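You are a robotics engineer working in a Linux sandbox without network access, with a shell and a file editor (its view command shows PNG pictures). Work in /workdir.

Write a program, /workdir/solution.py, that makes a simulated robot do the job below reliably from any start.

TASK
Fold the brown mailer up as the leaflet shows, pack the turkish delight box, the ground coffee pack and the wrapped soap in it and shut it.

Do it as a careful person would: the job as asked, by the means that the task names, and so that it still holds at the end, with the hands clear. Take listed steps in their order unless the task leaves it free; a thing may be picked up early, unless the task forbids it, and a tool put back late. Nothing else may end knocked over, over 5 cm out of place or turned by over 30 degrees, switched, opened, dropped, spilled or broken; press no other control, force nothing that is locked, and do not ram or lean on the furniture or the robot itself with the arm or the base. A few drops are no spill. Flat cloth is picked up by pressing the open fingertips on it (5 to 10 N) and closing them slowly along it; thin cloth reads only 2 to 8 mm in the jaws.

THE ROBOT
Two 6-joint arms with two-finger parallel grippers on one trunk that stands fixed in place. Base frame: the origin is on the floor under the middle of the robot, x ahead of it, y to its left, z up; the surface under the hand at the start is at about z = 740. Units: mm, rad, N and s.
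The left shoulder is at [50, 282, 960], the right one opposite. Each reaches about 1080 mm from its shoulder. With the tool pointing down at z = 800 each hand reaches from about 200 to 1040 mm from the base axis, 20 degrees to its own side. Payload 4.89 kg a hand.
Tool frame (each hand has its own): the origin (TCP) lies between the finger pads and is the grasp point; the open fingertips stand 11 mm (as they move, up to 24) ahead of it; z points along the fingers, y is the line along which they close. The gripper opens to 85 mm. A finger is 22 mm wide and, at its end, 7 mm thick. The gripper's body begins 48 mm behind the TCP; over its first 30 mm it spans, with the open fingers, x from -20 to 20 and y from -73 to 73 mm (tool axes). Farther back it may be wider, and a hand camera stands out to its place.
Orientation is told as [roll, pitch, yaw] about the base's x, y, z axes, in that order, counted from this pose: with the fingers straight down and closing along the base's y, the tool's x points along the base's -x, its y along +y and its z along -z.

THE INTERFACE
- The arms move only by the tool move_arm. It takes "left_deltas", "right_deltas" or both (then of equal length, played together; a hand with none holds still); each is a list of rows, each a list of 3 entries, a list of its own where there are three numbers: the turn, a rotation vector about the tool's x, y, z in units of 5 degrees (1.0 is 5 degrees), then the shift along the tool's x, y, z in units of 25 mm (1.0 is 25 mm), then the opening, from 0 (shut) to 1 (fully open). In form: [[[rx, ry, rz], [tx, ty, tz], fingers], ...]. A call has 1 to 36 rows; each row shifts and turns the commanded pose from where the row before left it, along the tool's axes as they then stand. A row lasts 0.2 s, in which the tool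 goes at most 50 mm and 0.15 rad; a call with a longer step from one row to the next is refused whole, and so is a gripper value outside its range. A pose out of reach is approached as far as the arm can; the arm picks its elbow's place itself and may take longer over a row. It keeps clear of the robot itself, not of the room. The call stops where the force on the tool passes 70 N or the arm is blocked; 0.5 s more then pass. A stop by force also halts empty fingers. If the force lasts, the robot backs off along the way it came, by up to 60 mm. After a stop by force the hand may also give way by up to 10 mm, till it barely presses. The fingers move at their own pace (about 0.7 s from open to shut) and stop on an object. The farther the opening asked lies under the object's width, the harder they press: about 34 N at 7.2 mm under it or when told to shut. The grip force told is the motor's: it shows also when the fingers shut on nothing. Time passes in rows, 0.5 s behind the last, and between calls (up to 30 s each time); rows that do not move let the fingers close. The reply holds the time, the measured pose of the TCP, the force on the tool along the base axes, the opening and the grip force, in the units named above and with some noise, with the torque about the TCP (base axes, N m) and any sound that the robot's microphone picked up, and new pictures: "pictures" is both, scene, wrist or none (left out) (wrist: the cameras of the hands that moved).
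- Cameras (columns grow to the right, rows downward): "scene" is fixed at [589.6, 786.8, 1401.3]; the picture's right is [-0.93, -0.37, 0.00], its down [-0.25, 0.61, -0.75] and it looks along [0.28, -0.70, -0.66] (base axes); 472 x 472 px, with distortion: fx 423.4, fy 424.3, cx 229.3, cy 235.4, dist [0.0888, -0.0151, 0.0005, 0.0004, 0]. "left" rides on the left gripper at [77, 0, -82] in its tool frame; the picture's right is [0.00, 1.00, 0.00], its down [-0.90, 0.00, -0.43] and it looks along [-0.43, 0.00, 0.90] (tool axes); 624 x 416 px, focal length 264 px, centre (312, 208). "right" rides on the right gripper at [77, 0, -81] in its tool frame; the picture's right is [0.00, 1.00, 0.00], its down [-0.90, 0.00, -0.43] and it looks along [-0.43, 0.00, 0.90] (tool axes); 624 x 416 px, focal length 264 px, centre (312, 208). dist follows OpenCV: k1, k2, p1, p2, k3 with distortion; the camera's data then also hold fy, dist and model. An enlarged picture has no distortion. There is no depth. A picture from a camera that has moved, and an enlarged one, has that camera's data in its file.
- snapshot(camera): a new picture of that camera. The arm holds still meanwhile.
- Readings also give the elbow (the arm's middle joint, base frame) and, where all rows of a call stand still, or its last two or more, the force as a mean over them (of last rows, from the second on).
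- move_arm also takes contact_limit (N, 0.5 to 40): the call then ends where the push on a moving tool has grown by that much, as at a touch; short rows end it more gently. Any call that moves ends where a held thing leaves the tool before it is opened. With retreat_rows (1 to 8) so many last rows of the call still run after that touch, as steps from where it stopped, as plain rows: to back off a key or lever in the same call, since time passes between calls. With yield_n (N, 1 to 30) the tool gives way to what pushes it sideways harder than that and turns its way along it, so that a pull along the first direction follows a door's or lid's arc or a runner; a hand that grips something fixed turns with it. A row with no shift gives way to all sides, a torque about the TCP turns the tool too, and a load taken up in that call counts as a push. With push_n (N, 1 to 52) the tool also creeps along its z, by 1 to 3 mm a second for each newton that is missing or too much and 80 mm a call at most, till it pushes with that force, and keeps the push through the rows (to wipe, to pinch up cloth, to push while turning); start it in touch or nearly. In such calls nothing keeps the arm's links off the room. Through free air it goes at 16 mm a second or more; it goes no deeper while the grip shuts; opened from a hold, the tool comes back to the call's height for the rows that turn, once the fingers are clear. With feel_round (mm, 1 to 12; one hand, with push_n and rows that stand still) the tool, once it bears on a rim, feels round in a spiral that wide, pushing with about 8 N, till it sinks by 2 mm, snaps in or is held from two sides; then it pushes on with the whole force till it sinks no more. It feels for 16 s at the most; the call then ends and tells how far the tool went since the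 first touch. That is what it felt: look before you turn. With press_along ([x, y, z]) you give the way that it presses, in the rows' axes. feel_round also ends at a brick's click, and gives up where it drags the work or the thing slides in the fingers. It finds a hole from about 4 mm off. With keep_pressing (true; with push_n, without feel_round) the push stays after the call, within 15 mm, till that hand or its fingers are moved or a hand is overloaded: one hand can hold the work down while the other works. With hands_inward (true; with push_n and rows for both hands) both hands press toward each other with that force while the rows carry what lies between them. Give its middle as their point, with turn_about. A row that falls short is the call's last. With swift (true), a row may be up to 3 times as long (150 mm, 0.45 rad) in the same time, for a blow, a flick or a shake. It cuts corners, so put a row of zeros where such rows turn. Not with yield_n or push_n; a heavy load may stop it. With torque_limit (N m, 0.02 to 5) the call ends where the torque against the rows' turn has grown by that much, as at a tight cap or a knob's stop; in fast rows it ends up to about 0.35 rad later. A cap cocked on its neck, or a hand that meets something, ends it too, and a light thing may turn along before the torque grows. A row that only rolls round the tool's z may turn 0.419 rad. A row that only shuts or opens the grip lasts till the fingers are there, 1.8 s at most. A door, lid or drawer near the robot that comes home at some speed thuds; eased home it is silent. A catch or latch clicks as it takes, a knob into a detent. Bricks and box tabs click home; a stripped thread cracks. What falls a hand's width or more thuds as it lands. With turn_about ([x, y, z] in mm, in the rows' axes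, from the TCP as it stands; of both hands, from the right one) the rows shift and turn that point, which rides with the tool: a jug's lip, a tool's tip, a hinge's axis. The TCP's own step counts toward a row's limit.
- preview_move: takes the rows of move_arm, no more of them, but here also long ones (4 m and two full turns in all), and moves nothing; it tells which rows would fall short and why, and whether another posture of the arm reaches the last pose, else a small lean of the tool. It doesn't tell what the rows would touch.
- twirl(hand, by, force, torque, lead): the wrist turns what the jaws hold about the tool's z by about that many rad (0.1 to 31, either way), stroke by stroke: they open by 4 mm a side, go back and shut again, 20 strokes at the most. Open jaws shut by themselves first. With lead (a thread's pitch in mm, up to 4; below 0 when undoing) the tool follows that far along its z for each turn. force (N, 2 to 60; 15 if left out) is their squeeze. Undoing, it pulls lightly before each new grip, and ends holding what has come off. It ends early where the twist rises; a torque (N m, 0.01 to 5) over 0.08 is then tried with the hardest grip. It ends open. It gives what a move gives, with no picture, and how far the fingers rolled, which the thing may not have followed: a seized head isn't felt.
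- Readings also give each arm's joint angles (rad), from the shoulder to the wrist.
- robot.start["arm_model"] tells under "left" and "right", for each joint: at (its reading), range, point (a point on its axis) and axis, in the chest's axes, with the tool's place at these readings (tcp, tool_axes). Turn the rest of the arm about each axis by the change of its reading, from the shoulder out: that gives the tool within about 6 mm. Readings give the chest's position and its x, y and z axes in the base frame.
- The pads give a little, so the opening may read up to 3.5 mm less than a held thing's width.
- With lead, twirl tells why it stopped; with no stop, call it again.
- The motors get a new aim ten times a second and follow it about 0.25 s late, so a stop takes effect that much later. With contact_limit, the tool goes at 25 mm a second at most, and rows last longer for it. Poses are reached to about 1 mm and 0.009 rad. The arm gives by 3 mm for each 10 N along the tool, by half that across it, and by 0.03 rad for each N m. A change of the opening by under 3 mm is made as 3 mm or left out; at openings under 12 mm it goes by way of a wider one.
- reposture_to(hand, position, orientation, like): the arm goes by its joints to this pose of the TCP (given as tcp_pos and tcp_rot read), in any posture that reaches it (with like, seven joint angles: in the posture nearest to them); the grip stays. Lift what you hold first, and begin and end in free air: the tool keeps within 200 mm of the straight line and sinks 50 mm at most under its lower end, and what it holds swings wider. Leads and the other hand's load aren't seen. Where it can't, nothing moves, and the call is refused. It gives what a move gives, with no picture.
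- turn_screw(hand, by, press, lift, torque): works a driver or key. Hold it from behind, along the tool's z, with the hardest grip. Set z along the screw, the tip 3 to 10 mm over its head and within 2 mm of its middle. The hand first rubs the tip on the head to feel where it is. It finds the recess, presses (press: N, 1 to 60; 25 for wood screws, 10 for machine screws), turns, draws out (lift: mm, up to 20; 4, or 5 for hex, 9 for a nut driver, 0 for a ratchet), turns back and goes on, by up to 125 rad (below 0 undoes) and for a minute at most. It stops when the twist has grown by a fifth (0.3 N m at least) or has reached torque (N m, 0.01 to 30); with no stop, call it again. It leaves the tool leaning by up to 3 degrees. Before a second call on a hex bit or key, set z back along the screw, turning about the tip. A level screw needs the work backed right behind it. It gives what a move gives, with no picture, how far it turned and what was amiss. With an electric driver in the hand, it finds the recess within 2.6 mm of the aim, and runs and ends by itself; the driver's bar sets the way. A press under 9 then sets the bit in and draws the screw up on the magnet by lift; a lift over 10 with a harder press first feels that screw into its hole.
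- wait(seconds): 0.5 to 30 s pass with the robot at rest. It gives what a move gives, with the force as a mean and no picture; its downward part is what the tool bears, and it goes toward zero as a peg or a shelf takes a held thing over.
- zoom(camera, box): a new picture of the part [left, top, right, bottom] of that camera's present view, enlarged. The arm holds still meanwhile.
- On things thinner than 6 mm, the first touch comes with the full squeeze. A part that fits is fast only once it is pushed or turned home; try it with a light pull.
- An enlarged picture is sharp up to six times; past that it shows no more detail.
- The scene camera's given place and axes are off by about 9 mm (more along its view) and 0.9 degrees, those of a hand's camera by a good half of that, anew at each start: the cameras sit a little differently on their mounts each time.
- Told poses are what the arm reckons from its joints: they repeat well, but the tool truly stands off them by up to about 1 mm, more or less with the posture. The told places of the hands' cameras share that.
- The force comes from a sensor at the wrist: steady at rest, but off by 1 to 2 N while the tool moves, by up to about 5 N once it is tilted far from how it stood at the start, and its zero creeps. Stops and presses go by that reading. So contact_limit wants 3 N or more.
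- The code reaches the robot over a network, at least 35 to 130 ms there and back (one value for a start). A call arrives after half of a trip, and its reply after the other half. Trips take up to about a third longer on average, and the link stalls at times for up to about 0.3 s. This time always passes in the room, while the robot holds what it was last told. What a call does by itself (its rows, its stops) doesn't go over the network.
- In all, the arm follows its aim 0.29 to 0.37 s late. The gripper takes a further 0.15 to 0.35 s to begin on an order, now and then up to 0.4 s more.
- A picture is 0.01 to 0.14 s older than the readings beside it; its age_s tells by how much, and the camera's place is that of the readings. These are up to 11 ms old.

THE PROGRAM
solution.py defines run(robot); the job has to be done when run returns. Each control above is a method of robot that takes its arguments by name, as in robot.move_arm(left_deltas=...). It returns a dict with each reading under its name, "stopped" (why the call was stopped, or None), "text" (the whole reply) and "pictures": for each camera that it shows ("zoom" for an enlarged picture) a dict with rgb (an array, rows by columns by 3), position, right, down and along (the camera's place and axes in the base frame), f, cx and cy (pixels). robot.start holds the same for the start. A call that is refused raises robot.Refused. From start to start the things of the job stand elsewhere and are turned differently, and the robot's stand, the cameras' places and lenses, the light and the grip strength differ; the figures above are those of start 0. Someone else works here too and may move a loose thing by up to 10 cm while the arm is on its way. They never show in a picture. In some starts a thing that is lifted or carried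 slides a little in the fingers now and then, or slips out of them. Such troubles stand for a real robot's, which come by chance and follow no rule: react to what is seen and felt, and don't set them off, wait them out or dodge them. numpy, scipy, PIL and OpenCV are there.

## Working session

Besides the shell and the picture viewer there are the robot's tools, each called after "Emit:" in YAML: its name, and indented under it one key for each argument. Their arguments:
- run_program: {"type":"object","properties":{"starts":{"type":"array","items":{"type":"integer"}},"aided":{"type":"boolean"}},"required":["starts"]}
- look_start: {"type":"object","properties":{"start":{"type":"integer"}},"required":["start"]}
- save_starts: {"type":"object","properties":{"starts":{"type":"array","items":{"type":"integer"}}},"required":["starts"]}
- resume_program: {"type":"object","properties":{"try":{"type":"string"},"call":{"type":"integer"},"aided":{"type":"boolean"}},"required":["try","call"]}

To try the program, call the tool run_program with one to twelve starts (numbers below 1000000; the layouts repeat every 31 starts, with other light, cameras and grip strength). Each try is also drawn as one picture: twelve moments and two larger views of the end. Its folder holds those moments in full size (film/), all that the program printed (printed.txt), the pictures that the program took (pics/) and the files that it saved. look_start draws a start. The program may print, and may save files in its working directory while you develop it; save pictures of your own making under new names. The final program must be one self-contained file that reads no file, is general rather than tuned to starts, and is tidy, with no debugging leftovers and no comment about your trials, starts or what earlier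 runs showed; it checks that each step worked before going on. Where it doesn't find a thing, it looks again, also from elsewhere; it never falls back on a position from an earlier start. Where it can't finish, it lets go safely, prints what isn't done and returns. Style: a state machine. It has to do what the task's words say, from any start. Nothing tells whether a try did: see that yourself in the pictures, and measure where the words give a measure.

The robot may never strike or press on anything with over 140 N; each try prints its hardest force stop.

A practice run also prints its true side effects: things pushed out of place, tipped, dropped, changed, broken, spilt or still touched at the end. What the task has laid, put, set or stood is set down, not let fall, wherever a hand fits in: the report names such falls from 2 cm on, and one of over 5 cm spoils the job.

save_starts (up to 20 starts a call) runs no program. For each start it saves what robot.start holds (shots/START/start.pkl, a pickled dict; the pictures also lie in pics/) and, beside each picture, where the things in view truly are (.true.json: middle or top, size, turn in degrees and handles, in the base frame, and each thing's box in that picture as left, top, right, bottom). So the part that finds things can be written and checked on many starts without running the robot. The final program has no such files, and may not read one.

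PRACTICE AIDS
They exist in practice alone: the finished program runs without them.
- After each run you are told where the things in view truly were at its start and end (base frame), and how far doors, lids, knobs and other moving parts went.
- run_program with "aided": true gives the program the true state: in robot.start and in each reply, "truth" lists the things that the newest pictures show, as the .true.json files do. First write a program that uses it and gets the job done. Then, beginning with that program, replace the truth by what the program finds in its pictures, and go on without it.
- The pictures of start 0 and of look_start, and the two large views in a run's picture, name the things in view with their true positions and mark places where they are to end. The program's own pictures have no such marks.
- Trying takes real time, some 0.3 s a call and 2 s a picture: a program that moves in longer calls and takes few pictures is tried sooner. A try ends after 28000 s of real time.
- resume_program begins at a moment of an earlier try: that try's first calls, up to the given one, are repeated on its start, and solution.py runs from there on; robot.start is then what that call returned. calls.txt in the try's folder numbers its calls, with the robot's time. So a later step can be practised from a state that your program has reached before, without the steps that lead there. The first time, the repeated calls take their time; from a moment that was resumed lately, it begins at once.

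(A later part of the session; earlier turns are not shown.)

```bash
cd /workdir; cat src/c1_model.py src/c2_view.py src/c3_find.py
```

```text
# ---------------------------------------------------------------- the mailer's shape

Panel = namedtuple("Panel", "parent hinge axis outline")


def oblong(x0, x1, y0, y1):
    return [(x0, y0), (x1, y0), (x1, y1), (x0, y1)]


def mailer_panels():
    """The panels as they lie in the flat blank. Each folds up about the hinge to its parent."""
    tuck = [(243.5, 84), (288, 80), (297, 76), (300, 68)]
    ear = [(3, 0), (3, 56), (42, 56), (55, 36), (61, 0)]
    wing = [(126, 87.3), (128, 103), (135, 114), (150, 127), (176, 143), (216, 143), (238, 87.3)]
    panels = {
        "base": Panel(None, (0, 0), (0, 1, 0), oblong(-61.5, 61.5, -98.2, 98.2)),
        "front": Panel("base", (-61.5, 0), (0, 1, 0), oblong(-124.3, -61.5, -95, 95)),
        "back": Panel("base", (61.5, 0), (0, -1, 0), oblong(61.5, 124.6, -95, 95)),
        "lid": Panel("back", (124.6, 0), (0, -1, 0), oblong(124.6, 243.5, -87.3, 87.3)),
        "tuck": Panel("lid", (243.5, 0), (0, -1, 0), tuck + [(x, -y) for x, y in tuck[::-1]]),
    }
    for side in HAND:
        for name, parent, hinge, outline in (
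                ("front ear", "front", 95, [(-61.5 - height, 95 + depth) for height, depth in ear]),
                ("back ear", "back", 95, [(61.5 + height, 95 + depth) for height, depth in ear]),
                ("outer", "base", 98.2, oblong(-63.5, 63.5, 98.2, 161.4)),
                ("top", ("outer", side), 161.4, oblong(-59.5, 59.5, 161.4, 168)),
                ("inner", ("top", side), 168, [(-59.5, 168), (59.5, 168), (57, 228.5), (-57, 228.5)]),
                ("wing", "lid", 87.3, wing)):
            panels[name, side] = Panel(parent, (0, hinge * side), (side, 0, 0), [(x, y * side) for x, y in outline])
    return panels


PANELS = mailer_panels()


def along_outline(outline, spacing):
    """Points round a polygon at z = 0, and its direction at each."""
    corners = np.c_[np.array(outline, float), np.zeros(len(outline))]
    points, directions = [], []
    for start, end in zip(corners, np.roll(corners, -1, 0)):
        length = np.linalg.norm(end - start)
        count = int(round(length / spacing))
        points += [start + (end - start) * (step + 0.5) / count for step in range(count)]
        directions += [(end - start) / length] * count
    return np.array(points), np.array(directions)


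RIMS = {name: along_outline(panel.outline, 5) for name, panel in PANELS.items()}


def placed_panels(folds):
    """The turn and the shift of each panel in the mailer's frame, at these angles of the creases."""
    placed = {None: (np.eye(3), vec(0, 0, 1.5))}
    for name, panel in PANELS.items():
        turn, shift = placed[panel.parent]
        fold, hinge = about(panel.axis, folds.get(name, 0)), vec(*panel.hinge, 0)
        placed[name] = (turn @ fold, shift + turn @ (hinge - fold @ hinge))
    del placed[None]
    return placed


def hidden(points, eye, placed):
    """Which of the points lie behind a panel, seen from the eye."""
    covered = np.zeros(len(points), bool)
    for name, (turn, shift) in placed.items():
        far, near = (points - shift) @ turn, (eye - shift) @ turn
        behind = np.flatnonzero(far[:, 2] * np.sign(near[2]) < -2)
        crossing = near[:2] + (far[behind, :2] - near[:2]) * near[2] / (near[2] - far[behind, 2:])
        corners = np.array(PANELS[name].outline, float)
        sides = np.roll(corners, -1, 0) - corners
        leftward = sides[:, 0] * (crossing[:, 1:] - corners[:, 1]) - sides[:, 1] * (crossing[:, :1] - corners[:, 0])
        covered[behind[(leftward > 0).all(1) | (leftward < 0).all(1)]] = True
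    return covered


def mailer_edges(folds, eye):
    """Points on the edges and creases that can be seen from the eye, and their directions."""
    placed = placed_panels(folds)
    points, directions = [], []
    for name, (turn, shift) in placed.items():
        rim = RIMS[name][0] @ turn.T + shift
        facing = (eye - rim) @ turn[:, 2] / np.linalg.norm(eye - rim, axis=1)
        points.append(rim + 1.5 * facing[:, None] * turn[:, 2])
        directions.append(RIMS[name][1] @ turn.T)
    points, directions = np.vstack(points), np.vstack(directions)
    seen = ~hidden(points, eye, placed)
    return points[seen], directions[seen]


# ---------------------------------------------------------------- the goods

Good = namedtuple("Good", "name depth span height colour")
DELIGHT = Good("turkish delight box", 85, 52, 22, (0.28, 0.17))
COFFEE = Good("ground coffee pack", 45, 70, 20, (0.33, -0.18))
SOAP = Good("wrapped soap", 42, 60, 20, (-0.2, -0.35))
GOODS = (DELIGHT, COFFEE, SOAP)
CARD_COLOUR = vec(0.11, -0.2)
TRAY_HALF, TRAY_RIM, TRAY_FLOOR = 127, 13, 4


def good_edges(good, floor, eye):
    """Points on the edges of a good that can be seen from the eye, and their directions."""
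    rim, directions = along_outline(oblong(-good.depth / 2, good.depth / 2, -good.span / 2, good.span / 2), 3)
    facing = ((eye - rim) * np.cross(directions, (0, 0, 1))).sum(1) > 0
    return np.vstack([rim + vec(0, 0, floor + good.height), rim[facing] + vec(0, 0, floor)]), np.vstack([directions, directions[facing]])

# ---------------------------------------------------------------- pictures

class View:
    """A hand camera's picture, with a map of its edges for each of several directions."""

    DIRECTIONS = 12
    FINE, MEDIUM, COARSE = (1.3, 5), (2.2, 7), (3.5, 11)

    def __init__(self, picture, mount=np.zeros(6)):
        self.picture, self.rgb = picture, picture["rgb"]
        self.remount(mount)
        light = cv2.GaussianBlur(np.log(self.rgb.astype(np.float32) + 10), (0, 0), 1.0)
        x, y, xx, xy, yy = (cv2.Sobel(light, cv2.CV_32F, *order, scale=scale) for order, scale in (
            ((1, 0), 1 / 8), ((0, 1), 1 / 8), ((2, 0), 1 / 2), ((1, 1), 1 / 2), ((0, 2), 1 / 2)))
        energy = []
        for angle in np.arange(self.DIRECTIONS) * 180 / self.DIRECTIONS:
            u, v = float(-sin(angle)), float(cos(angle))
            energy.append(((u * x + v * y) ** 2 + (u * u * xx + 2 * u * v * xy + v * v * yy) ** 2).mean(2))
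        energy = np.array(energy)
        self.slopes = energy / (energy + 3 * np.roll(energy, self.DIRECTIONS // 2, 0) + 0.025 ** 2)
        self.maps = {}

    def remount(self, mount):
        """Corrects the told place by the camera's offset on its mount: a shift in mm and a turn in mrad."""
        told = np.array([self.picture[name] for name in ("right", "down", "along")], float)
        self.eye = vec(*self.picture["position"]) + mount[:3] @ told
        self.axes = cv2.Rodrigues(mount[3:] / 1000)[0] @ told

    def project(self, points):
        seen = (points - self.eye) @ self.axes.T
        scale = self.picture["f"] / np.maximum(seen[..., 2], 1)
        return self.picture["cx"] + scale * seen[..., 0], self.picture["cy"] + scale * seen[..., 1]

    def ground(self, column, row, height):
        """The point at this height over the table that a pixel shows."""
        ray = vec(column - self.picture["cx"], row - self.picture["cy"], self.picture["f"]) @ self.axes
        return self.eye + ray * (TABLE + height - self.eye[2]) / min(ray[2], -1e-3)

    def sample(self, image, points):
        column, row = self.project(points)
        return ndimage.map_coordinates(image, [row, column], order=1, cval=np.nan)

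    def colours(self):
        """The logarithms of red and of blue over green."""
        light = np.log(cv2.GaussianBlur(self.rgb.astype(np.float32), (0, 0), 1.5) + 3)
        return light[..., ::2] - light[..., 1:2]

    def evidence(self, points, directions, blur=FINE):
        """How well the picture shows an edge of that direction at each point; about 0 where there is none."""
        if blur not in self.maps:
            maps = [cv2.GaussianBlur(slope, (0, 0), blur[0]) - cv2.GaussianBlur(slope, (0, 0), blur[1]) for slope in self.slopes]
            self.maps[blur] = np.array(maps + maps[:1])
        column, row = self.project(points)
        next_column, next_row = self.project(points + directions)
        angle = np.arctan2(next_row - row, next_column - column) % np.pi * self.DIRECTIONS / np.pi
        return ndimage.map_coordinates(self.maps[blur], [angle, row, column], order=int(points.ndim == 2))

# ---------------------------------------------------------------- finding things

Sighting = namedtuple("Sighting", "frame folds score")


def climb(score, start, scale):
    """The values near the start at which the score is highest."""
    start, scale = vec(*start), vec(*scale)
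    options = dict(xtol=0.03, ftol=1e-4)
    return start + scale * minimize(lambda step: -score(start + scale * step), np.zeros(len(start)), method="Powell", options=options).x


def shown(view, edges, frame, blur=View.FINE):
    points, directions = edges
    return view.evidence(frame.points(points), directions @ rz(frame.yaw).T, blur)


def best_frame(view, edges_from, guess, reach, turn, step):
    """Searches round the guess for the frame in which the edges fit the picture best, and tells how well."""
    edges = edges_from(guess.local(view.eye))
    points, directions = (part[::len(part) // 300 + 1] for part in edges)
    shifts = np.arange(-(reach // step), reach // step + 1) * step
    yaw_step = np.degrees(step / np.percentile(np.linalg.norm(points[:, :2], axis=1), 75))
    yaws = guess.yaw + np.arange(-(turn // yaw_step), turn // yaw_step + 1) * yaw_step
    origins = guess.origin + np.array([[(x, y, 0) for y in shifts] for x in shifts])
    scores = np.array([view.evidence(origins[:, :, None] + points @ rz(yaw).T, directions @ rz(yaw).T, View.COARSE).sum(2) for yaw in yaws])
    peaks = np.argwhere(scores == ndimage.maximum_filter(scores, 3))
    found = []
    for yaw, x, y in sorted(peaks, key=lambda peak: -scores[tuple(peak)])[:5]:
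        frame = Frame(*origins[x, y, :2], yaws[yaw])
        edges = edges_from(frame.local(view.eye))
        for blur in (View.MEDIUM, View.FINE):
            frame = Frame(*climb(lambda values: shown(view, edges, Frame(*values), blur).sum(), frame, (1, 1, yaw_step / step)))
        found.append((shown(view, edges, frame).mean(), frame))
    return max(found)


def find_mailer(view, guess, folds, unsure, reach, turn):
    """The mailer's frame, and the angles of the creases that are unsure: {name: (least, most)}."""
    def fit(frame, angles, blur):
        return shown(view, mailer_edges({**folds, **angles}, frame.local(view.eye)), frame, blur)
    frame = best_frame(view, lambda eye: mailer_edges(folds, eye), guess, reach, turn, 6)[1]
    angles = {name: folds.get(name, 0) for name in unsure}
    for name, (least, most) in unsure.items():
        angles[name] = max(np.arange(least, most + 1, 2.0), key=lambda angle: fit(frame, {**angles, name: angle}, View.MEDIUM).sum())
    values = climb(lambda trial: fit(Frame(*trial[:3]), dict(zip(unsure, trial[3:])), View.FINE).sum(),
                   (*frame, *angles.values()), (1, 1, 0.4, *np.ones(len(unsure))))
    frame, angles = Frame(*values[:3]), dict(zip(unsure, values[3:]))
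    return Sighting(frame, {**folds, **angles}, fit(frame, angles, View.FINE).mean())


def calibrate(views, settled, frame):
    """Finds how a camera sits on its mount from its views of the flat blank, helped by views of a known camera."""
    edges = {view: mailer_edges({}, frame.local(view.eye)) for view in views + settled}
    spread = vec(5, 5, 5, 8, 8, 8)

    def score(values, blur):
        for view in views:
            view.remount(values[3:])
        return sum(shown(view, edges[view], Frame(*values[:3]), blur).sum() for view in edges) - np.sum((values[3:] / spread) ** 2) / 4
    values = vec(*frame, *np.zeros(6))
    for blur in (View.COARSE, View.MEDIUM, View.FINE):
        values = climb(lambda trial: score(trial, blur), values, (1, 1, 0.3, 1, 1, 1, 3, 3, 3))
    score(values, View.FINE)
    frame = Frame(*values[:3])
    return values[3:], frame, min(shown(view, edges[view], frame).mean() for view in edges)


def white_balance(view, blank):
    """The colour that a white thing has in this camera, told from the colour of the blank's base."""
    spots = blank.points(np.array([(x, y, 3) for x in range(-45, 46, 10) for y in range(-80, 81, 10)]))
    return vec(*(np.nanmedian(view.sample(colour, spots)) for colour in np.moveaxis(view.colours(), 2, 0))) - CARD_COLOUR


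def find_table(views, blank):
    """A frame on the table's front edge, where the grey floor gives way to wood."""
    along = np.array([(0, y, 0) for y in np.arange(-450, 451, 6.0) + blank.y])
    warmths = [(view, np.subtract(*np.moveaxis(view.colours(), 2, 0))) for view in views]

    def contrast(values, gap):
        line = Frame(values[0], 0, values[1])
        return sum(np.nansum(np.clip(view.sample(warmth, line.points(along + vec(gap, 0, 0)))
                                     - view.sample(warmth, line.points(along - vec(gap, 0, 0))), -0.15, 0.15)) for view, warmth in warmths)
    rough = max(((x, yaw) for x in np.arange(blank.x - 330, blank.x, 5) for yaw in np.arange(-9, 10, 1.5)), key=lambda values: contrast(values, 7))
    x, yaw = climb(lambda values: contrast(values, 1.5), climb(lambda values: contrast(values, 4), rough, (1, 0.2)), (1, 0.2))
    return Frame(x, 0, yaw) if contrast((x, yaw), 7) > 6 else None


def find_good(view, white, good, floor_at):
    """The good's frame, whose y lies along its span: a patch of its colour with the edges of its shape."""
    offset = view.colours() - white - good.colour
    like = (np.linalg.norm(offset, axis=2) < 0.55 * np.linalg.norm(good.colour - CARD_COLOUR) + 0.03).astype(np.float32)
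    count, _, stats, middles = cv2.connectedComponentsWithStats((cv2.blur(like, (7, 7)) > 0.5).astype(np.uint8))
    face = np.array([(x * good.depth, y * good.span, good.height) for x in np.linspace(-0.4, 0.4, 7) for y in np.linspace(-0.4, 0.4, 7)])
    found = []
    for patch in range(1, count):
        middle = view.ground(*middles[patch], good.height)
        floor = floor_at(middle)
        area = stats[patch, cv2.CC_STAT_AREA] * (np.linalg.norm(middle - view.eye) / view.picture["f"]) ** 2
        if floor is not None and 0.2 < area / (good.depth * good.span) < 4:
            score, frame = best_frame(view, lambda eye: good_edges(good, floor, eye), Frame(*middle[:2], 20), 18, 90, 3)
            filled = np.nan_to_num(view.sample(like, frame.points(face + vec(0, 0, floor)))).mean()
            if filled > 0.4:
                found.append((score, frame))
    return max(found, default=(0, None))


def find_tray(view, white, table):
    """The tray's frame: a bright, colourless square on the table."""
    cells = np.array([[(x, y, 10) for y in np.arange(-600, 400, 4.0)] for x in np.arange(4, 440, 4.0)])
    tint = view.sample(np.linalg.norm(view.colours() - white, axis=2), table.points(cells))
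    light = view.sample(view.rgb.mean(2), table.points(cells))
    pale = ndimage.binary_opening((tint < 0.075) & (light > 0.7 * np.nanpercentile(light, 90)), iterations=2)
    patches, count = ndimage.label(pale)
    for patch in range(1, count + 1):
        middle, size, yaw = cv2.minAreaRect(cells[patches == patch][:, :2].astype(np.float32))
        if np.abs(vec(*size) - 2 * TRAY_HALF).max() < 30:
            return table.child(*middle, (yaw + 45) % 90 - 45)
    return None
```

```bash
cd /workdir; cat dev/mk.sh dev/r_all.py dev/res.sh dev/lg.sh dev/f.sh dev/v.py dev/ed.py; ls runs | tail -30
```

```text
#!/bin/bash
# usage: mk.sh [run_file]  -> solution.py (clean without a run file)
cd /workdir; if [ -z "$1" ]; then cat src/*.py > solution.py; else cat src/*.py dev/aid.py $1 > solution.py; fi; python3 -m py_compile solution.py && echo built
def run(robot):
    job, spy = instrument(robot)
    job.TRIES = 2
    job.run()
    if spy.aided: log(spy.peek())
#!/bin/bash
# usage: res.sh RUN CALL [python lines run instead of job.run(state)]
cd /workdir; python3 - "$@" <<'P'
import sys
run,call=sys.argv[1:3]; body=sys.argv[3] if len(sys.argv)>3 else 'job.run(state)'
line=[l for l in open(f'runs/{run}/states.txt') if l.startswith(f'({call},')][0].strip()
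import re,pickle
exec(open('dev/v.py').read())
w=[d['white'] for d in pickle.load(open(f'runs/{run}/data.pkl','rb')) if d['kind']=='view'][-1]
line=re.sub(r"'white': array\(.*?\)",f"'white': array({w.tolist()})",line)
open('/tmp/r_res.py','w').write(f"def run(robot):\n    job, spy, state = resumed(robot, {line!r})\n    job.TRIES = 2\n"+''.join('    '+l+'\n' for l in body.split('\n'))+"    if spy.aided: log(spy.peek())\n")
P
dev/mk.sh /tmp/r_res.py
#!/bin/bash
# usage: lg.sh RUN FROM_REGEX TO_REGEX [sed-expression]
awk "!p&&/$2/{p=1;print;next} p{print} p&&/$3/{exit}" /workdir/runs/$1/log.txt | sed "s/  */ /g; s/\[ /[/g; s/\. / /g; s/ t0 / /; s/; the commanded pose is now the measured one//; $4" | awk '/^[#=]/{printf "\n%s",$0;next}{printf " |%s",$0}' | cut -c1-${W:-250}; echo
#!/bin/bash
cd /workdir/dev; OMP_NUM_THREADS=1 python3 s.py "$@" 2>&1 | sed 's/[lr].pad[ab]\/\(FW\|.LW\):3[0-9]//g; s/  */ /g; s/ tilt0//' | grep -v '| *$' | cut -c1-260
import sys,pickle,json,glob,time,numpy as np,cv2
np.set_printoptions(precision=1,suppress=True,linewidth=200)
for p in ['/workdir/src/a_geom.py','/workdir/src/b_arms.py']+sorted(glob.glob('/workdir/src/c*.py')): exec(compile(open(p).read(),p,'exec'),globals())
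def truth(S):
    T={}
    for cam in ('scene','left','right'):
        for t in json.load(open(f'/workdir/shots/{S}/pics/000_{cam}.true.json'))['things']: T[t['name'].replace('brown mailer ','')]=t
    return T
def true_frame(T):
    t=T['brown mailer']; th=t['yaw']+90
    P=[(vec(*T[k]['centre'][:2]),vec(*l)) for k,l in (('left inner wall',(0,198.75)),('right inner wall',(0,-198.75)),('left outer wall',(0,129.8)),('right outer wall',(0,-129.8)),('left wall top',(0,164.7)),('right wall top',(0,-164.7)),('front wall',(-93,0)),('back wall',(93,0)),('lid',(184,0))) if k in T and abs(T[k]['now'])<1]
    if len(P)>3:
        a=np.array([p[0] for p in P]); b=np.array([p[1] for p in P]); A=a-a.mean(0); B=b-b.mean(0)
        th=np.degrees(np.arctan2((B[:,0]*A[:,1]-B[:,1]*A[:,0]).sum(),(A*B).sum())); c=a.mean(0)-rz(th)[:2,:2]@b.mean(0); return Frame(c[0],c[1],th)
    return Frame(*t['centre'][:2],th)
def start(S): return pickle.load(open(f'/workdir/shots/{S}/start.pkl','rb'))
def loadpic(fn):
    d=json.load(open(fn[:-4]+'.json')); d=d.get('camera',d) if isinstance(d.get('camera'),dict) else d; d['rgb']=cv2.imread(fn)[...,::-1].copy(); return d
def draw(view,pts,k=2,text='',col=(255,255,0),im=None):
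    if im is None: im=cv2.resize(view.rgb[...,::-1],None,fx=k,fy=k,interpolation=cv2.INTER_CUBIC)
    u,v=view.project(pts)
    for a,b in zip(u,v):
        if abs(a)<5000 and abs(b)<5000: cv2.circle(im,(int(((a+.5)*k-.5)*16),int(((b+.5)*k-.5)*16)),14,col,-1,cv2.LINE_AA,4)
    if text: cv2.putText(im,text,(4,18),0,0.55,(255,0,255),2)
    return im
def tile(ims,cols,fn='/workdir/m.png'):
    ims=list(ims)+[ims[0]*0]*(-len(ims)%cols); cv2.imwrite(fn,np.vstack([np.hstack(ims[i:i+cols]) for i in range(0,len(ims),cols)]))
def rundata(run):
    D=pickle.load(open(f'/workdir/runs/{run}/data.pkl','rb')); V={d['n']:d for d in D if d['kind']=='view'}
    F=sorted(f for f in glob.glob(f'/workdir/runs/{run}/pics/*t.png') if '/000_' not in f)
    for d,f in zip(V.values(),F[-len(V):] if len(F)<len(V) else F): d['fn']=f
    return D,V
def getview(run,d,mount=None):
    fn=d['fn']
    return View({**d['camera'],'rgb':cv2.imread(fn)[...,::-1].copy()},d['mount'] if mount is None else mount)
def mounts(V): return {s:[d['mount'] for d in V.values() if d['side']==s][-1] for s in HAND}
TNAME = {'front': 'front wall', 'back': 'back wall', 'lid': 'lid', 'tuck': 'tuck flap', **{(a, s): f'{HAND[s]} {b}' for s in HAND for a, b in
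         {'front ear': 'front ear', 'back ear': 'back ear', 'outer': 'outer wall', 'top': 'wall top', 'inner': 'inner wall', 'wing': 'lid wing'}.items()}}
def truefolds(d): return {k:(d['truth'][n]['now'] if n in d['fresh'] or k not in d['folds'] else d['folds'][k]) for k,n in TNAME.items() if n in d['truth']}
def sub(p,*pairs):
    p='/workdir/'+p; s=open(p).read()
    for a,b in zip(pairs[::2],pairs[1::2]):
        assert s.count(a)==1,(p,a,s.count(a)); s=s.replace(a,b)
    open(p,'w').write(s)
def between(p,a,b,new):
    p='/workdir/'+p; s=open(p).read(); i=s.index(a); j=s.index(b,i) if b else len(s); open(p,'w').write(s[:i]+new+s[j:])
003_start0
004_start0
005_start0
006_start0
007_start0
008_start0
009_start0
010_start0
011_start0
012_start0
013_start0
014_start0
015_start0
016_start0
017_start0
017_start2
018_start2
019_start2
020_start2
021_start1
021_start10
021_start15
021_start2
021_start20
021_start3
021_start4
021_start6
022_start4
```

View /workdir/start0/pics/000_scene.png

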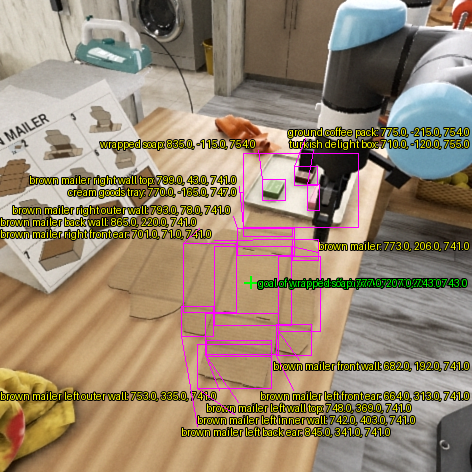

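```bash
cd /workdir; cat dev/aid.py; cat runs/021_start4/states.txt | cut -c1-200; cat runs/022_start4/log.txt | cut -c1-260 | head -120
```

```text
# ================================================================ DEVELOPMENT AID
import sys, pickle, time, traceback
np.set_printoptions(precision=1, suppress=True, linewidth=200)
_log = open('log.txt', 'w')
def log(*a): print(*a, file=_log, flush=True)
SHORT = lambda k: {'lid': 'LID'}.get(k, ''.join(w[0] for w in k.split()).upper())
TNAME = {'front': 'front wall', 'back': 'back wall', 'lid': 'lid', 'tuck': 'tuck flap', **{(a, s): f'{HAND[s]} {b}' for s in HAND for a, b in
         {'front ear': 'front ear', 'back ear': 'back ear', 'outer': 'outer wall', 'top': 'wall top', 'inner': 'inner wall', 'wing': 'lid wing'}.items()}}
class Spy:
    """wraps the robot: counts calls, keeps the truth"""
    def __init__(s, r, base=0):
        s.r = r; s.start = r.start; s.Refused = r.Refused; s.n = base; s.truth = {}; s.fresh = {}; s.note(r.start); s.aided = 'truth' in r.start; s.t = 0
    def note(s, rep):
        s.t = rep.get('t', 0)
        if rep.get('truth'):
            s.fresh = {t['name'].replace('brown mailer ', ''): t for t in rep['truth']}; s.truth.update(s.fresh)
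    def __getattr__(s, k):
        def f(**kw):
            rep = getattr(s.r, k)(**kw); s.n += 1; s.note(rep)
            odd = [l for l in rep['text'].split('\n') if l and not l.startswith(('t:', 'left_', 'right_', 'chest', 'truth')) and 'joints allow' not in l]
            if odd and (k not in ('snapshot', 'zoom') or 'heard' in rep['text']): log('      TEXT', ' | '.join(odd)[:330])
            return rep
        return f
    def frame(s):
        T = s.truth; t = T['brown mailer']; th = t['yaw'] + 90; F = s.fresh
        if 'left outer wall' in F and 'right outer wall' in F:
            d = vec(*T['left outer wall']['pivot']) - vec(*T['right outer wall']['pivot']); th = np.degrees(np.arctan2(-d[0], d[1]))
        return Frame(t['centre'][0], t['centre'][1], (th + 90) % 180 - 90)
    def good(s, g):
        t = s.truth[g.name]
        return Frame(t['centre'][0], t['centre'][1], (t['yaw'] + (0 if g is DELIGHT else 90) + 70) % 180 - 70)
    def peek(s):
        s.snapshot(camera='scene'); f = s.frame()
        return f"({f.x:.0f},{f.y:.0f},{f.yaw:.1f}) t{s.truth['brown mailer']['tilt']} " + ' '.join(f"{SHORT(k)}={t['now']:.0f}" for k, t in sorted(s.fresh.items()) if abs(t.get('now', 0)) > 2.5)
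def fs(f): return f"({f.x:.1f},{f.y:.1f},{f.yaw:.1f})" if f is not None else 'None'
def instrument(robot, peek=True, override=True, base=0):
    G = globals(); spy = Spy(robot, base); job = Job(spy); A = job.arms; go = A.go; data = []
    peek = peek and spy.aided; override = override and spy.aided
    def keep(**k):
        data.append(k); pickle.dump(data, open('data.pkl', 'wb'))
    def caller():
        fr = sys._getframe(2)
        while fr.f_code.co_name in ('go', 'go2', 'view', 'view2', 'settle'): fr = fr.f_back
        return fr.f_code.co_name
    def go2(frame, paths, *a, **k):
        try: return go(frame, paths, *a, **k)
        finally:
            box = job.box or ROOM; R = rz(-box.yaw); who = caller()
            log(f"#{spy.n} t{A.reply['t']:.0f} {who}", *[f"{HAND[h][0]}:{box.local(A.measured(h).tip)} e{R @ (A.measured(h).tip - A.aim[h].tip)} F{R @ A.force(h)} w{A.width(h)}" for h in paths])
            if peek and who not in ('look', 'survey', 'park'):
                log('      ', spy.peek())
                if who in ('pick', 'lay'): log('      ', *[f"{g.name.split()[1]}{spy.frame().local(vec(*spy.truth[g.name]['centre']))} y{spy.good(g).yaw - spy.frame().yaw:.0f} t{spy.truth[g.name]['tilt']}" + ('' if g.name in spy.fresh else '?') for g in GOODS if g.name in spy.truth])
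    A.go = go2
    view = job.view
    def view2(side, *a, **k):
        v = view(side, *a, **k); v.n = spy.n; v.side = side; seen = dict(spy.fresh)
        if spy.aided: spy.snapshot(camera='scene'); spy.fresh = {**spy.fresh, **seen}
        keep(kind='view', n=v.n, side=side, who=caller(), mount=job.mounts[side], truth=dict(spy.truth), fresh=list(spy.fresh), frame=tuple(spy.frame()) if spy.aided else None,
             hands={h: tuple(A.measured(h)) for h in HAND}, widths={h: A.width(h) for h in HAND}, box=job.box and tuple(job.box), folds=dict(job.folds), white=job.white,
             table=job.table and tuple(job.table), tray=job.tray and tuple(job.tray), packed=len(job.packed), camera={k: x for k, x in v.picture.items() if k != 'rgb'})
        return v
    job.view = view2
    fm, fg, cal, ft, fy = (G[k] for k in ('find_mailer', 'find_good', 'calibrate', 'find_table', 'find_tray'))
    def find_mailer(v, guess, folds, unsure, reach, turn):
        t0 = time.process_time(); s = fm(v, guess, folds, unsure, reach, turn)
        keep(kind='mailer', n=v.n, guess=tuple(guess), folds=dict(folds), unsure=dict(unsure), reach=reach, turn=turn, got=(tuple(s.frame), s.folds, s.score))
        msg = f"  SEE #{v.n} {HAND[v.side]} {fs(s.frame)} score {s.score:.3f} {time.process_time() - t0:.1f}s"
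        if not spy.aided: log(msg, *[f"{SHORT(TNAME[k])}={s.folds[k]:.0f}" for k in unsure]); return s
        f = spy.frame(); an = {k: spy.truth[TNAME[k]]['now'] for k in unsure}
        bad = not s.frame.near(f, 4 if job.table else 25, 2) or s.score <= Job.SEEN or any(abs(s.folds[k] - an[k]) > 6 for k in an)
        log(msg, 'err', vec(*s.frame) - f, *[f"{SHORT(TNAME[k])}={s.folds[k]:.0f}/{an[k]:.0f}" for k in an], 'WRONG' * bool(bad))
        if bad and override and f.near(guess, reach + 8, turn + 5): return Sighting(f, {**folds, **an}, 1)
        return s
    def find_good(v, white, good, floor_at):
        score, fr = fg(v, white, good, floor_at); keep(kind='good', n=v.n, good=good.name, got=(score, fr and tuple(fr)))
        if not spy.aided: log(f"  GOOD #{v.n} {good.name} {fs(fr)} score {score:.3f}"); return score, fr
        f = spy.good(good); err = None if fr is None else vec(fr.x - f.x, fr.y - f.y, (fr.yaw - f.yaw + 90) % 180 - 90)
        bad = err is None or score <= Job.SEEN or np.abs(err).max() > 4
        log(f"  GOOD #{v.n} {good.name} {fs(fr)} score {score:.3f} err", err, 'WRONG' * bool(bad))
        return (1, f) if bad and override else (score, fr)
    def calibrate(*a):
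        t0 = time.process_time(); out = cal(*a); log('  CAL', out[0], fs(out[1]), f'{out[2]:.3f} {time.process_time() - t0:.1f}s', 'err', vec(*out[1]) - spy.frame() if spy.aided else ''); return out
    def find_table(*a):
        out = ft(*a); log('  TABLE', fs(out)); return out
    def find_tray(*a):
        out = fy(*a); t = spy.truth.get('cream goods tray'); log('  TRAY', fs(out), t and (t['centre'], t['yaw']))
        if override and (out is None or np.linalg.norm(out.origin[:2] - t['centre'][:2]) > 15): log('  WRONG'); return Frame(*t['centre'][:2], (t['yaw'] + 45) % 90 - 45)
        return out
    G.update(find_mailer=find_mailer, find_good=find_good, calibrate=calibrate, find_table=find_table, find_tray=find_tray)
    for st in list(State)[:-1]:
        def wrap(name, fn):
            def f():
                log(f'== {name} at call {spy.n} t{spy.t:.0f}')
                open('states.txt', 'a').write(repr((spy.n, name, {k: v for k, v in job.__dict__.items() if k not in ('robot', 'arms') and not callable(v)}, A.held)).replace('\n', '') + '\n')
                try: return fn()
                except Exception as e: log('TROUBLE', repr(e)); raise
            return f
        setattr(job, st.name.lower(), wrap(st.name.lower(), getattr(job, st.name.lower())))
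    return job, spy
def resumed(robot, line, **k):
    n, name, D, held = eval(line, {**globals(), 'array': np.array, 'np': np})
    job, spy = instrument(robot, base=n, **k); job.__dict__.update(D); job.arms.held = held
    if spy.aided: log(spy.peek())
    return job, spy, State[name.upper()]
(0, 'survey', {'box': None, 'mounts': {1: array([0., 0., 0., 0., 0., 0.]), -1: array([0., 0., 0., 0., 0., 0.])}, 'white': None, 'table': None, 'tray': None, 'folds': {}, 'locked': [], 'packed': [], 'c
(23, 'raise_back', {'box': Frame(x=np.float64(755.2366092558797), y=np.float64(233.1206005316365), yaw=np.float64(-11.364576653775558)), 'mounts': {1: array([-3.6, -3.7,  3.4,  6.3,  3.8,  4.5]), -1: 
(67, 'stand_back', {'box': Frame(x=np.float64(651.6809402381976), y=np.float64(249.0797490177791), yaw=np.float64(-1.9256254249137041)), 'mounts': {1: array([-3.6, -3.7,  3.4,  6.3,  3.8,  4.5]), -1: 
(84, 'stand_front', {'box': Frame(x=np.float64(651.5525526797505), y=np.float64(248.90959084867404), yaw=np.float64(-1.9599391511295006)), 'mounts': {1: array([-3.6, -3.7,  3.4,  6.3,  3.8,  4.5]), -1
(113, 'fold_ears', {'box': Frame(x=np.float64(654.8056807828943), y=np.float64(248.02669715036922), yaw=np.float64(-0.9275291536284587)), 'mounts': {1: array([-3.6, -3.7,  3.4,  6.3,  3.8,  4.5]), -1:
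(144, 'fold_ears', {'box': Frame(x=647.0, y=249.0, yaw=-3.0), 'mounts': {1: array([-3.6, -3.7,  3.4,  6.3,  3.8,  4.5]), -1: array([ -2. ,   1.1,   8.9,  -2.3, -12. ,   3.6])}, 'white': array([ 0. , -
(176, 'roll_sides', {'box': Frame(x=647.0, y=250.0, yaw=-3.0), 'mounts': {1: array([-3.6, -3.7,  3.4,  6.3,  3.8,  4.5]), -1: array([ -2. ,   1.1,   8.9,  -2.3, -12. ,   3.6])}, 'white': array([ 0. , 
(206, 'roll_sides', {'box': Frame(x=647.0, y=249.0, yaw=-3.0), 'mounts': {1: array([-3.6, -3.7,  3.4,  6.3,  3.8,  4.5]), -1: array([ -2. ,   1.1,   8.9,  -2.3, -12. ,   3.6])}, 'white': array([ 0. , 
(647,250,-3.0) t0 BW=79 FW=90 LBE=83 LFE=85 RFE=84
== roll_sides at call 177 t0
#178 t220 press_back_ear r:[ 37.6 -96.8  81.6] e[0.8 0.2 0.8] F[-0.2  0.2  0.3] w0.0
       (647,250,-2.6) t0 BW=80 FW=90 LBE=83 LFE=85 RBE=82 RFE=84
      TEXT stopped in row 7 (right hand): the force on the tool changed by as much as was asked; the commanded pose now lies on the row's line, as far along as the tool got
#180 t222 press_back_ear r:[ 37.4 -96.4  63.3] e[0. 0. 0.] F[-0.1 -0.1  0.7] w0.0
       (647,250,-2.6) t0 BW=80 FW=90 LBE=83 LFE=85 RBE=82 RFE=84
#182 t224 press_back_ear r:[  -3.2 -167.4  127.9] e[ 0.  -0.4 -0.9] F[ 0.3  0.5 -0.1] w0.0
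       (646,250,-3.0) t0 BW=80 FW=90 LBE=83 LFE=85 RBE=82 RFE=84
#184 t227 park r:[ -49.7 -201.1  174.4] e[ 0.3 -1.1 -0.6] F[-0.6  0.5 -0.3] w85.1
#185 t229 curl_side l:[-61.6  48.9  40.4] e[-0.2  0.3 -0.3] F[1.5 1.  0.9] w2.9 r:[  -0.3 -250.5   39.6] e[-0.3 -0.5 -0.4] F[-1.3  0.   0.5] w0.0
       (647,253,-3.0) t14 BW=80 FW=90 LBE=82 LFE=85 LOW=13 RFE=84
#187 t230 curl_side r:[   0.1 -206.3   35.9] e[ 0.1 -1.3 -0.1] F[-1.5 -2.7  0.2] w0.0
       (647,255,-3.0) t13 BW=80 FW=90 LBE=82 LFE=85 LOW=12 RBE=81 RFE=84
#189 t231 curl_side l:[-61.2  40.7  27.2] e[ 0.3  0.3 -0. ] F[0.7 2.3 0.2] w2.9 r:[  -0.3 -208.2   45.1] e[-0.3 -0.7 -0.4] F[-0.9  0.1 -0.9] w0.0
       (647,250,-2.9) t0 BW=80 FW=90 LBE=82 LFE=85 RBE=81 RFE=84 RIW=7 ROW=22 RWT=8
#191 t234 curl_side r:[  0.2 -74.4  58.1] e[ 0.2 -1.2  0.1] F[-1.1 -1.4  1.8] w64.0
       (647,250,-2.6) t0 BW=82 FW=90 LBE=82 LFE=85 RBE=94 RFE=90 RIW=13 ROW=90 RWT=70
#193 t238 lock_side r:[  0.1 -86.7  25.8] e[ 0.1 -2.  -0.2] F[ 1.1 -3.3  1.2] w31.4
       (647,251,-2.6) t0 BW=83 FW=90 LBE=82 LFE=85 RBE=93 RFE=90 RIW=77 ROW=90 RWT=80
#195 t240 lock_side r:[ -0.3 -90.6  24.8] e[-0.3 -0.7 -0.5] F[-0.4 -0.1  0.5] w20.8
       (647,250,-2.9) t0 BW=83 FW=90 LBE=82 LFE=85 RBE=90 RFE=90 RIW=97 ROW=90 RWT=69
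      TEXT stopped in row 4 (right hand): the held thing left the tool; the commanded pose is now the measured one
#198 t242 lock_side r:[  0.2 -95.2  25.5] e[ 0.2 -0.1 -0.4] F[-0.9  0.4  0.4] w10.2
       (647,249,-2.9) t0 BW=83 FW=90 LBE=82 LFE=85 RBE=90 RFE=90 RIW=110 ROW=90 RWT=69
#199 t242 lock_side r:[  0.2 -95.2  25.5] e[ 0.2 -0.1 -0.4] F[-0.9  0.4  0.4] w10.2
       (647,249,-2.9) t0 BW=83 FW=90 LBE=82 LFE=85 RBE=90 RFE=90 RIW=110 ROW=90 RWT=69
#201 t244 seat_side r:[ 37.9 -94.6  36.1] e[-0.1  0.4  0.1] F[-1.3  1.7  1.4] w14.1
       (647,249,-2.9) t0 BW=83 FW=90 LBE=82 LFE=85 RBE=90 RFE=90 RIW=105 ROW=90 RWT=68
#203 t246 seat_side r:[ 38.3 -95.3  35.9] e[ 0.3 -0.3 -0.1] F[-0.3 -0.2  0.6] w9.3
       (647,250,-2.6) t0 BW=83 FW=90 LBE=82 LFE=85 RBE=90 RFE=90 RIW=111 ROW=90 RWT=69
      TEXT stopped in row 11 (right hand): the force on the tool changed by as much as was asked; the commanded pose now lies on the row's line, as far along as the tool got
#205 t249 seat_side r:[ 38.6 -95.4  35.5] e[0. 0. 0.] F[ 0.1 -0.4  0.9] w9.6
       (647,250,-2.6) t0 BW=83 FW=90 LBE=82 LFE=85 RBE=90 RFE=90 RIW=108 ROW=90 RWT=72
#207 t252 seat_side r:[ -20.7 -184.3  151. ] e[0.7 1.  0.6] F[-0.   0.2  0.2] w30.1
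       (647,249,-2.9) t0 BW=83 FW=90 LBE=82 LFE=85 RFE=90 RIW=107 ROW=90 RWT=72
#209 t253 look r:[-36.1 -69.5 225.9] e[1.9 0.5 0.9] F[-0.6 -0.4  0.4] w85.1
  SEE #210 right (646.1,248.5,-1.9) score 0.118 0.7s err [-0.9 -1.5  1. ] BW=81/83 ROW=90/90 
== roll_sides at call 211 t0
#212 t257 let_go l:[-59.8 153.1 137.9] e[-0.1 -0.2  0.3] F[ 0.2  0.4 -0.9] w35.8
       (647,250,-3.0) t0 FW=90 LBE=82 LFE=85 RWT=72
#214 t260 park l:[-50.  199.4 174.8] e[ 0.  -0.6 -0.2] F[ 0.7  0.4 -1.3] w85.1
#215 t261 look r:[-36.6 -69.6 224.8] e[ 1.4  0.4 -0.2] F[-0.4  0.2  0.1] w85.1
  SEE #216 right (646.0,248.9,-2.2) score 0.128 0.3s err [-1.  -1.1  0.8] 
#218 t265 pinch r:[-61.  -62.9  67.1] e[0.5 0.3 0.4] F[-0.8 -0.3  0.3] w50.6
       (647,250,-3.0) t0 BW=83 FW=90 LFE=85 RBE=90 RFE=90 RIW=107 ROW=90 RWT=72
#220 t268 pinch r:[-61.6 -41.6  26.8] e[-0.1  0.4 -0.2] F[-1.1  0.2  0.6] w50.6
       (647,250,-3.0) t0 BW=83 FW=90 LFE=85 RBE=90 RFE=90 RIW=107 ROW=90 RWT=72
#222 t270 pinch r:[-60.5 -41.2  29.2] e[1.  0.8 2.2] F[-1.   0.4  2.3] w3.2
       (648,250,-2.0) t1 BW=84 FW=88 LFE=85 RBE=89 RFE=89 RIW=85 ROW=86 RWT=51
#224 t272 look l:[-39.2  70.  224.8] e[-1.2 -0.  -0.2] F[-0.1 -0.   0. ] w85.1
  SEE #225 left (649.0,250.6,-1.8) score 0.100 0.3s err [1.  0.6 0.2] 
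#227 t276 press_back_ear l:[37.6 96.5 81.3] e[ 0.9 -0.5  0.5] F[-0.3  0.8 -0.8] w0.0
       (647,251,-1.8) t1 BW=84 FW=88 LBE=82 LFE=85 RIW=85 ROW=86 RWT=51
      TEXT stopped in row 7 (left hand): the force on the tool changed by as much as was asked; the commanded pose now lies on the row's line, as far along as the tool got
#229 t278 press_back_ear l:[37.3 96.8 63.9] e[0. 0. 0.] F[-0.4  0.1 -0.3] w0.0
       (648,251,-1.8) t1 FW=87 LBE=82 LFE=85 RBE=89 RIW=85 ROW=86 RWT=51
#231 t280 press_back_ear l:[ -3.7 167.  128.6] e[-0.5 -0.  -0.2] F[-0.   0.5 -0.5] w0.0
       (648,251,-2.0) t1 BW=84 FW=87 LBE=82 LFE=85 RBE=89 RIW=84 ROW=86 RWT=52
#233 t283 park l:[-50.1 199.7 174.8] e[-0.1 -0.3 -0.2] F[ 0.9  0.5 -0.8] w85.1
#234 t286 curl_side r:[-63.7 -51.2  42.6] e[-0.  -0.5 -0.1] F[-0.7  1.2  1.9] w3.2 l:[  0.3 250.2  39.9] e[ 0.3  0.2 -0.1] F[ 1.1  1.2 -1. ] w0.0
       (648,248,-1.8) t14 BW=84 FW=87 LFE=85 RBE=89 RIW=83 ROW=85 RWT=53
#236 t287 curl_side l:[ -0.3 206.   37. ] e[-0.3  1.   1. ] F[ 1.6  7.4 -0.5] w0.0
       (648,246,-1.8) t13 BW=84 FW=87 LBE=82 LFE=85 RBE=89 RIW=83 ROW=85 RWT=54
#238 t288 curl_side r:[-63.1 -42.2  29.8] e[ 0.6 -0.3  0.1] F[-0.6 -0.4  3. ] w3.2 l:[  0.1 207.1  44.9] e[ 0.1 -0.3 -0.7] F[ 0.8  1.  -2.4] w0.0
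       (648,251,-2.0) t1 BW=84 FW=87 LBE=82 LFE=85 LIW=7 LOW=23 LWT=8 RIW=82 ROW=85 RWT=54
#240 t292 curl_side l:[ 0.7 73.9 58.6] e[0.7 0.8 0.6] F[ 0.6  2.2 -0.4] w62.1
       (648,251,-2.0) t1 BW=84 FW=87 LBE=90 LFE=90 LIW=12 LOW=90 LWT=74 RIW=82 ROW=85 RWT=54
#242 t295 lock_side l:[ 0.9 86.5 26.4] e[0.9 1.8 0.4] F[0.9 5.3 0.1] w31.7
       (648,250,-2.3) t1 BW=85 FW=87 LBE=90 LFE=90 LIW=61 LOW=90 LWT=95 RIW=82 ROW=85 RWT=54
#244 t296 lock_side l:[ 0.9 91.1 27.6] e[0.9 1.2 2.3] F[0.4 4.1 5.2] w17.3
       (648,250,-2.3) t1 BW=85 FW=87 LBE=90 LFE=91 LIW=94 LOW=90 LWT=75 RIW=82 ROW=85 RWT=54
#246 t298 lock_side l:[ 0.1 94.8 26.1] e[ 0.1 -0.3  0.2] F[-0.6 -1.1  0.3] w12.8
       (648,251,-2.0) t1 BW=85 FW=87 LBE=90 LFE=90 LIW=105 LOW=90 LWT=70 RIW=82 ROW=85 RWT=54
#248 t300 seat_side l:[38.4 95.1 35.8] e[ 0.4  0.1 -0.2] F[-0.9 -0.2 -1.8] w15.4
       (648,251,-2.0) t1 BW=85 FW=87 LBE=90 LFE=90 LIW=105 LOW=90 LWT=70 RIW=82 ROW=85 RWT=54
#250 t301 seat_side l:[38.1 95.1 36. ] e[ 0.1  0.1 -0. ] F[-0.8  2.1 -0.6] w10.2
       (648,251,-2.0) t1 BW=85 FW=87 LBE=90 LFE=90 LIW=109 LOW=90 LWT=69 RIW=82 ROW=85 RWT=54
      TEXT heard: click, click | stopped in row 14 (left hand): the force on the tool changed by as much as was asked; the commanded pose now lies on the row's line, as far along as the tool got
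#252 t305 seat_side l:[37.7 95.4 22.4] e[0. 0. 0.] F[-2.5  1.2  3.3] w9.6
       (649,251,-2.3) t0 BW=88 FW=87 LBE=90 LFE=90 LIW=91 LOW=90 LWT=89 RIW=82 ROW=85 RWT=55
#254 t307 seat_side l:[-21.8 184.7 137.9] e[ 0.5 -0.7  0.5] F[-0.7  0.2 -1.8] w30.4
       (649,251,-2.0) t1 BW=88 FW=87 LFE=90 LIW=92 LOW=90 LWT=88 RIW=82 ROW=85 RWT=55
#256 t309 look l:[-38.6  69.3 225.1] e[-0.6 -0.7  0.1] F[ 0.1  0.6 -1.1] w85.1
  SEE #257 left (650.6,250.5,-1.7) score 0.109 0.5s err [ 1.6 -0.5  0.3] BW=87/88 LOW=89/90 
== pack at call 258 t0
#259 t312 slide r:[-64.9 -41.5  29.1] e[-0.3  0.6  0.2] F[-0.7  1.   1. ] w3.2
       (649,170,-2.0) t1 BW=88 FW=87 LFE=90 LIW=92 LWT=88 RIW=82 ROW=85 RWT=55
#261 t314 let_go r:[ -64.  -152.3  138.4] e[ 0.6 -0.2 -0.5] F[-1.1 -0.3 -1.5] w35.8
       (662,58,-2.0) t3 BW=88 FW=86 LFE=90 LIW=92 LOW=90 LWT=88 RIW=82 ROW=85 RWT=55
#263 t317 park r:[ -48.8 -200.2  174.3] e[ 1.2 -0.2 -0.7] F[-0.6  0.8 -1.3] w85.1
#264 t319 park l:[-49.  199.5 174.4] e[ 1.  -0.5 -0.6] F[ 0.4  1.  -0.5] w85.1
#265 t320 pick r:[  84.3 -298.4  249.3] e[ 0.3 -0.2 -0.7] F[ 0.1  0.1 -0.8] w85.1
       (751,-237,87.8) t21 BW=88 FW=86 LBE=90 LFE=90 LIW=92 LOW=90 LWT=88 RFE=89 RIW=81 ROW=85 RWT=54
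       delight[36.4 -9.6 15. ] y-85 t0 coffee[108.8 -98.9  14. ] y5 t0 soap[159.9   6.1  14. ] y5 t0
  GOOD #267 turkish delight box (762.9,-201.4,3.3) score 0.165 err [ 0.9 -0.4  0.3] 
#269 t323 pick r:[ 124.9 -367.2   71.8] e[ 0.8 -0.6 -0.2] F[ 0.3 -0.2 -0.1] w85.1
       (804,-303,-87.0) t12 BW=88 FW=85 LIW=92 LOW=90 LWT=88 RFE=89 RIW=81 ROW=85 RWT=54
       delight[-104.   -36.6   15. ] y90 t0 coffee[-168.2   58.8   14. ] y180 t0 soap[-228.5  -41.2   14. ] y180 t0
  GOOD #271 turkish delight box (758.9,-203.1,2.6) score 0.130 err [-3.1 -2.1 -0.4] 
#273 t325 pick r:[ 120.1 -368.4   38.9] e[-0.   0.   1.9] F[0.3 0.4 3.4] w74.2
       (809,-300,-84.5) t4 BW=88 FW=85 LIW=92 LOW=90 LWT=88 RFE=89 RIW=81 ROW=85 RWT=54
       delight[-103.1  -37.2   14. ] y87 t0 coffee[-162.9   61.    14. ] y177 t0 soap[-227.6  -36.2   14. ] y177 t0
#275 t326 pick r:[ 120.3 -368.8   14.3] e[ 0.1 -0.4  2.3] F[0.6 1.  4.2] w74.2
       (800,-293,-84.2) t12 BW=88 FW=87 LIW=92 LOW=90 LWT=88 RFE=89 RIW=87 ROW=85 RWT=49
       delight[-95.4 -28.5  15. ] y87 t0 coffee[-154.7   70.1   14. ] y177 t0 soap[-219.9  -26.8   14. ] y177 t0
#277 t328 pick r:[ 120.3 -369.5   13.4] e[ 0.2 -1.   1.4] F[ 0.1 -0.2  4.4] w57.0
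       (794,-291,-86.8) t8 BW=88 FW=90 LIW=92 LOW=90 LWT=88 RFE=89 RIW=87 ROW=84 RWT=44
       delight[-90.8 -29.   17. ] y90 t2 coffee[-155.4   68.8   14. ] y180 t0 soap[-216.1  -31.    14. ] y179 t0
TROUBLE Trouble('the right hand missed the turkish delight box')
#279 t330 back_off r:[  99.7 -400.1  160.1] e[0.2 0.  0.8] F[-0.5 -0.1 -0.5] w69.1
       (783,-281,-86.8) t12 BW=88 FW=90 LIW=92 LOW=90 LWT=88 RFE=87 RIW=64 ROW=51 RWT=43
#281 t332 park r:[ -50.6 -200.4  175.3] e[-0.6 -0.4  0.3] F[-0.3 -0.2 -0.1] w82.9
== pack at call 281 t332
#282 t334 pick r:[  83.9 -298.1  249.7] e[-0.1  0.1 -0.3] F[-0.1 -0.2 -0.6] w82.9
       (783,-281,-86.8) t12 FW=90 LIW=92 LOW=90 LWT=88 RFE=87 RIW=64 ROW=51 RWT=43
       delight[-85.2 -19.3  15. ] y89 t0 coffee[-144.8   79.2   14. ] y180 t0 soap[-205.5  -20.5   14. ] y179 t0
  GOOD #284 turkish delight box (761.4,-197.7,2.6) score 0.165 err [ 2.4 -0.7  0.6] 
#286 t336 pick r:[ 123.2 -362.8   72.7] e[0.8 0.1 0.7] F[-0.   0.6  3.4] w83.5
       (788,-300,-85.9) t10 BW=88 FW=91 LIW=92 LOW=90 LWT=87 RFE=88 RIW=64 ROW=50 RWT=43
```

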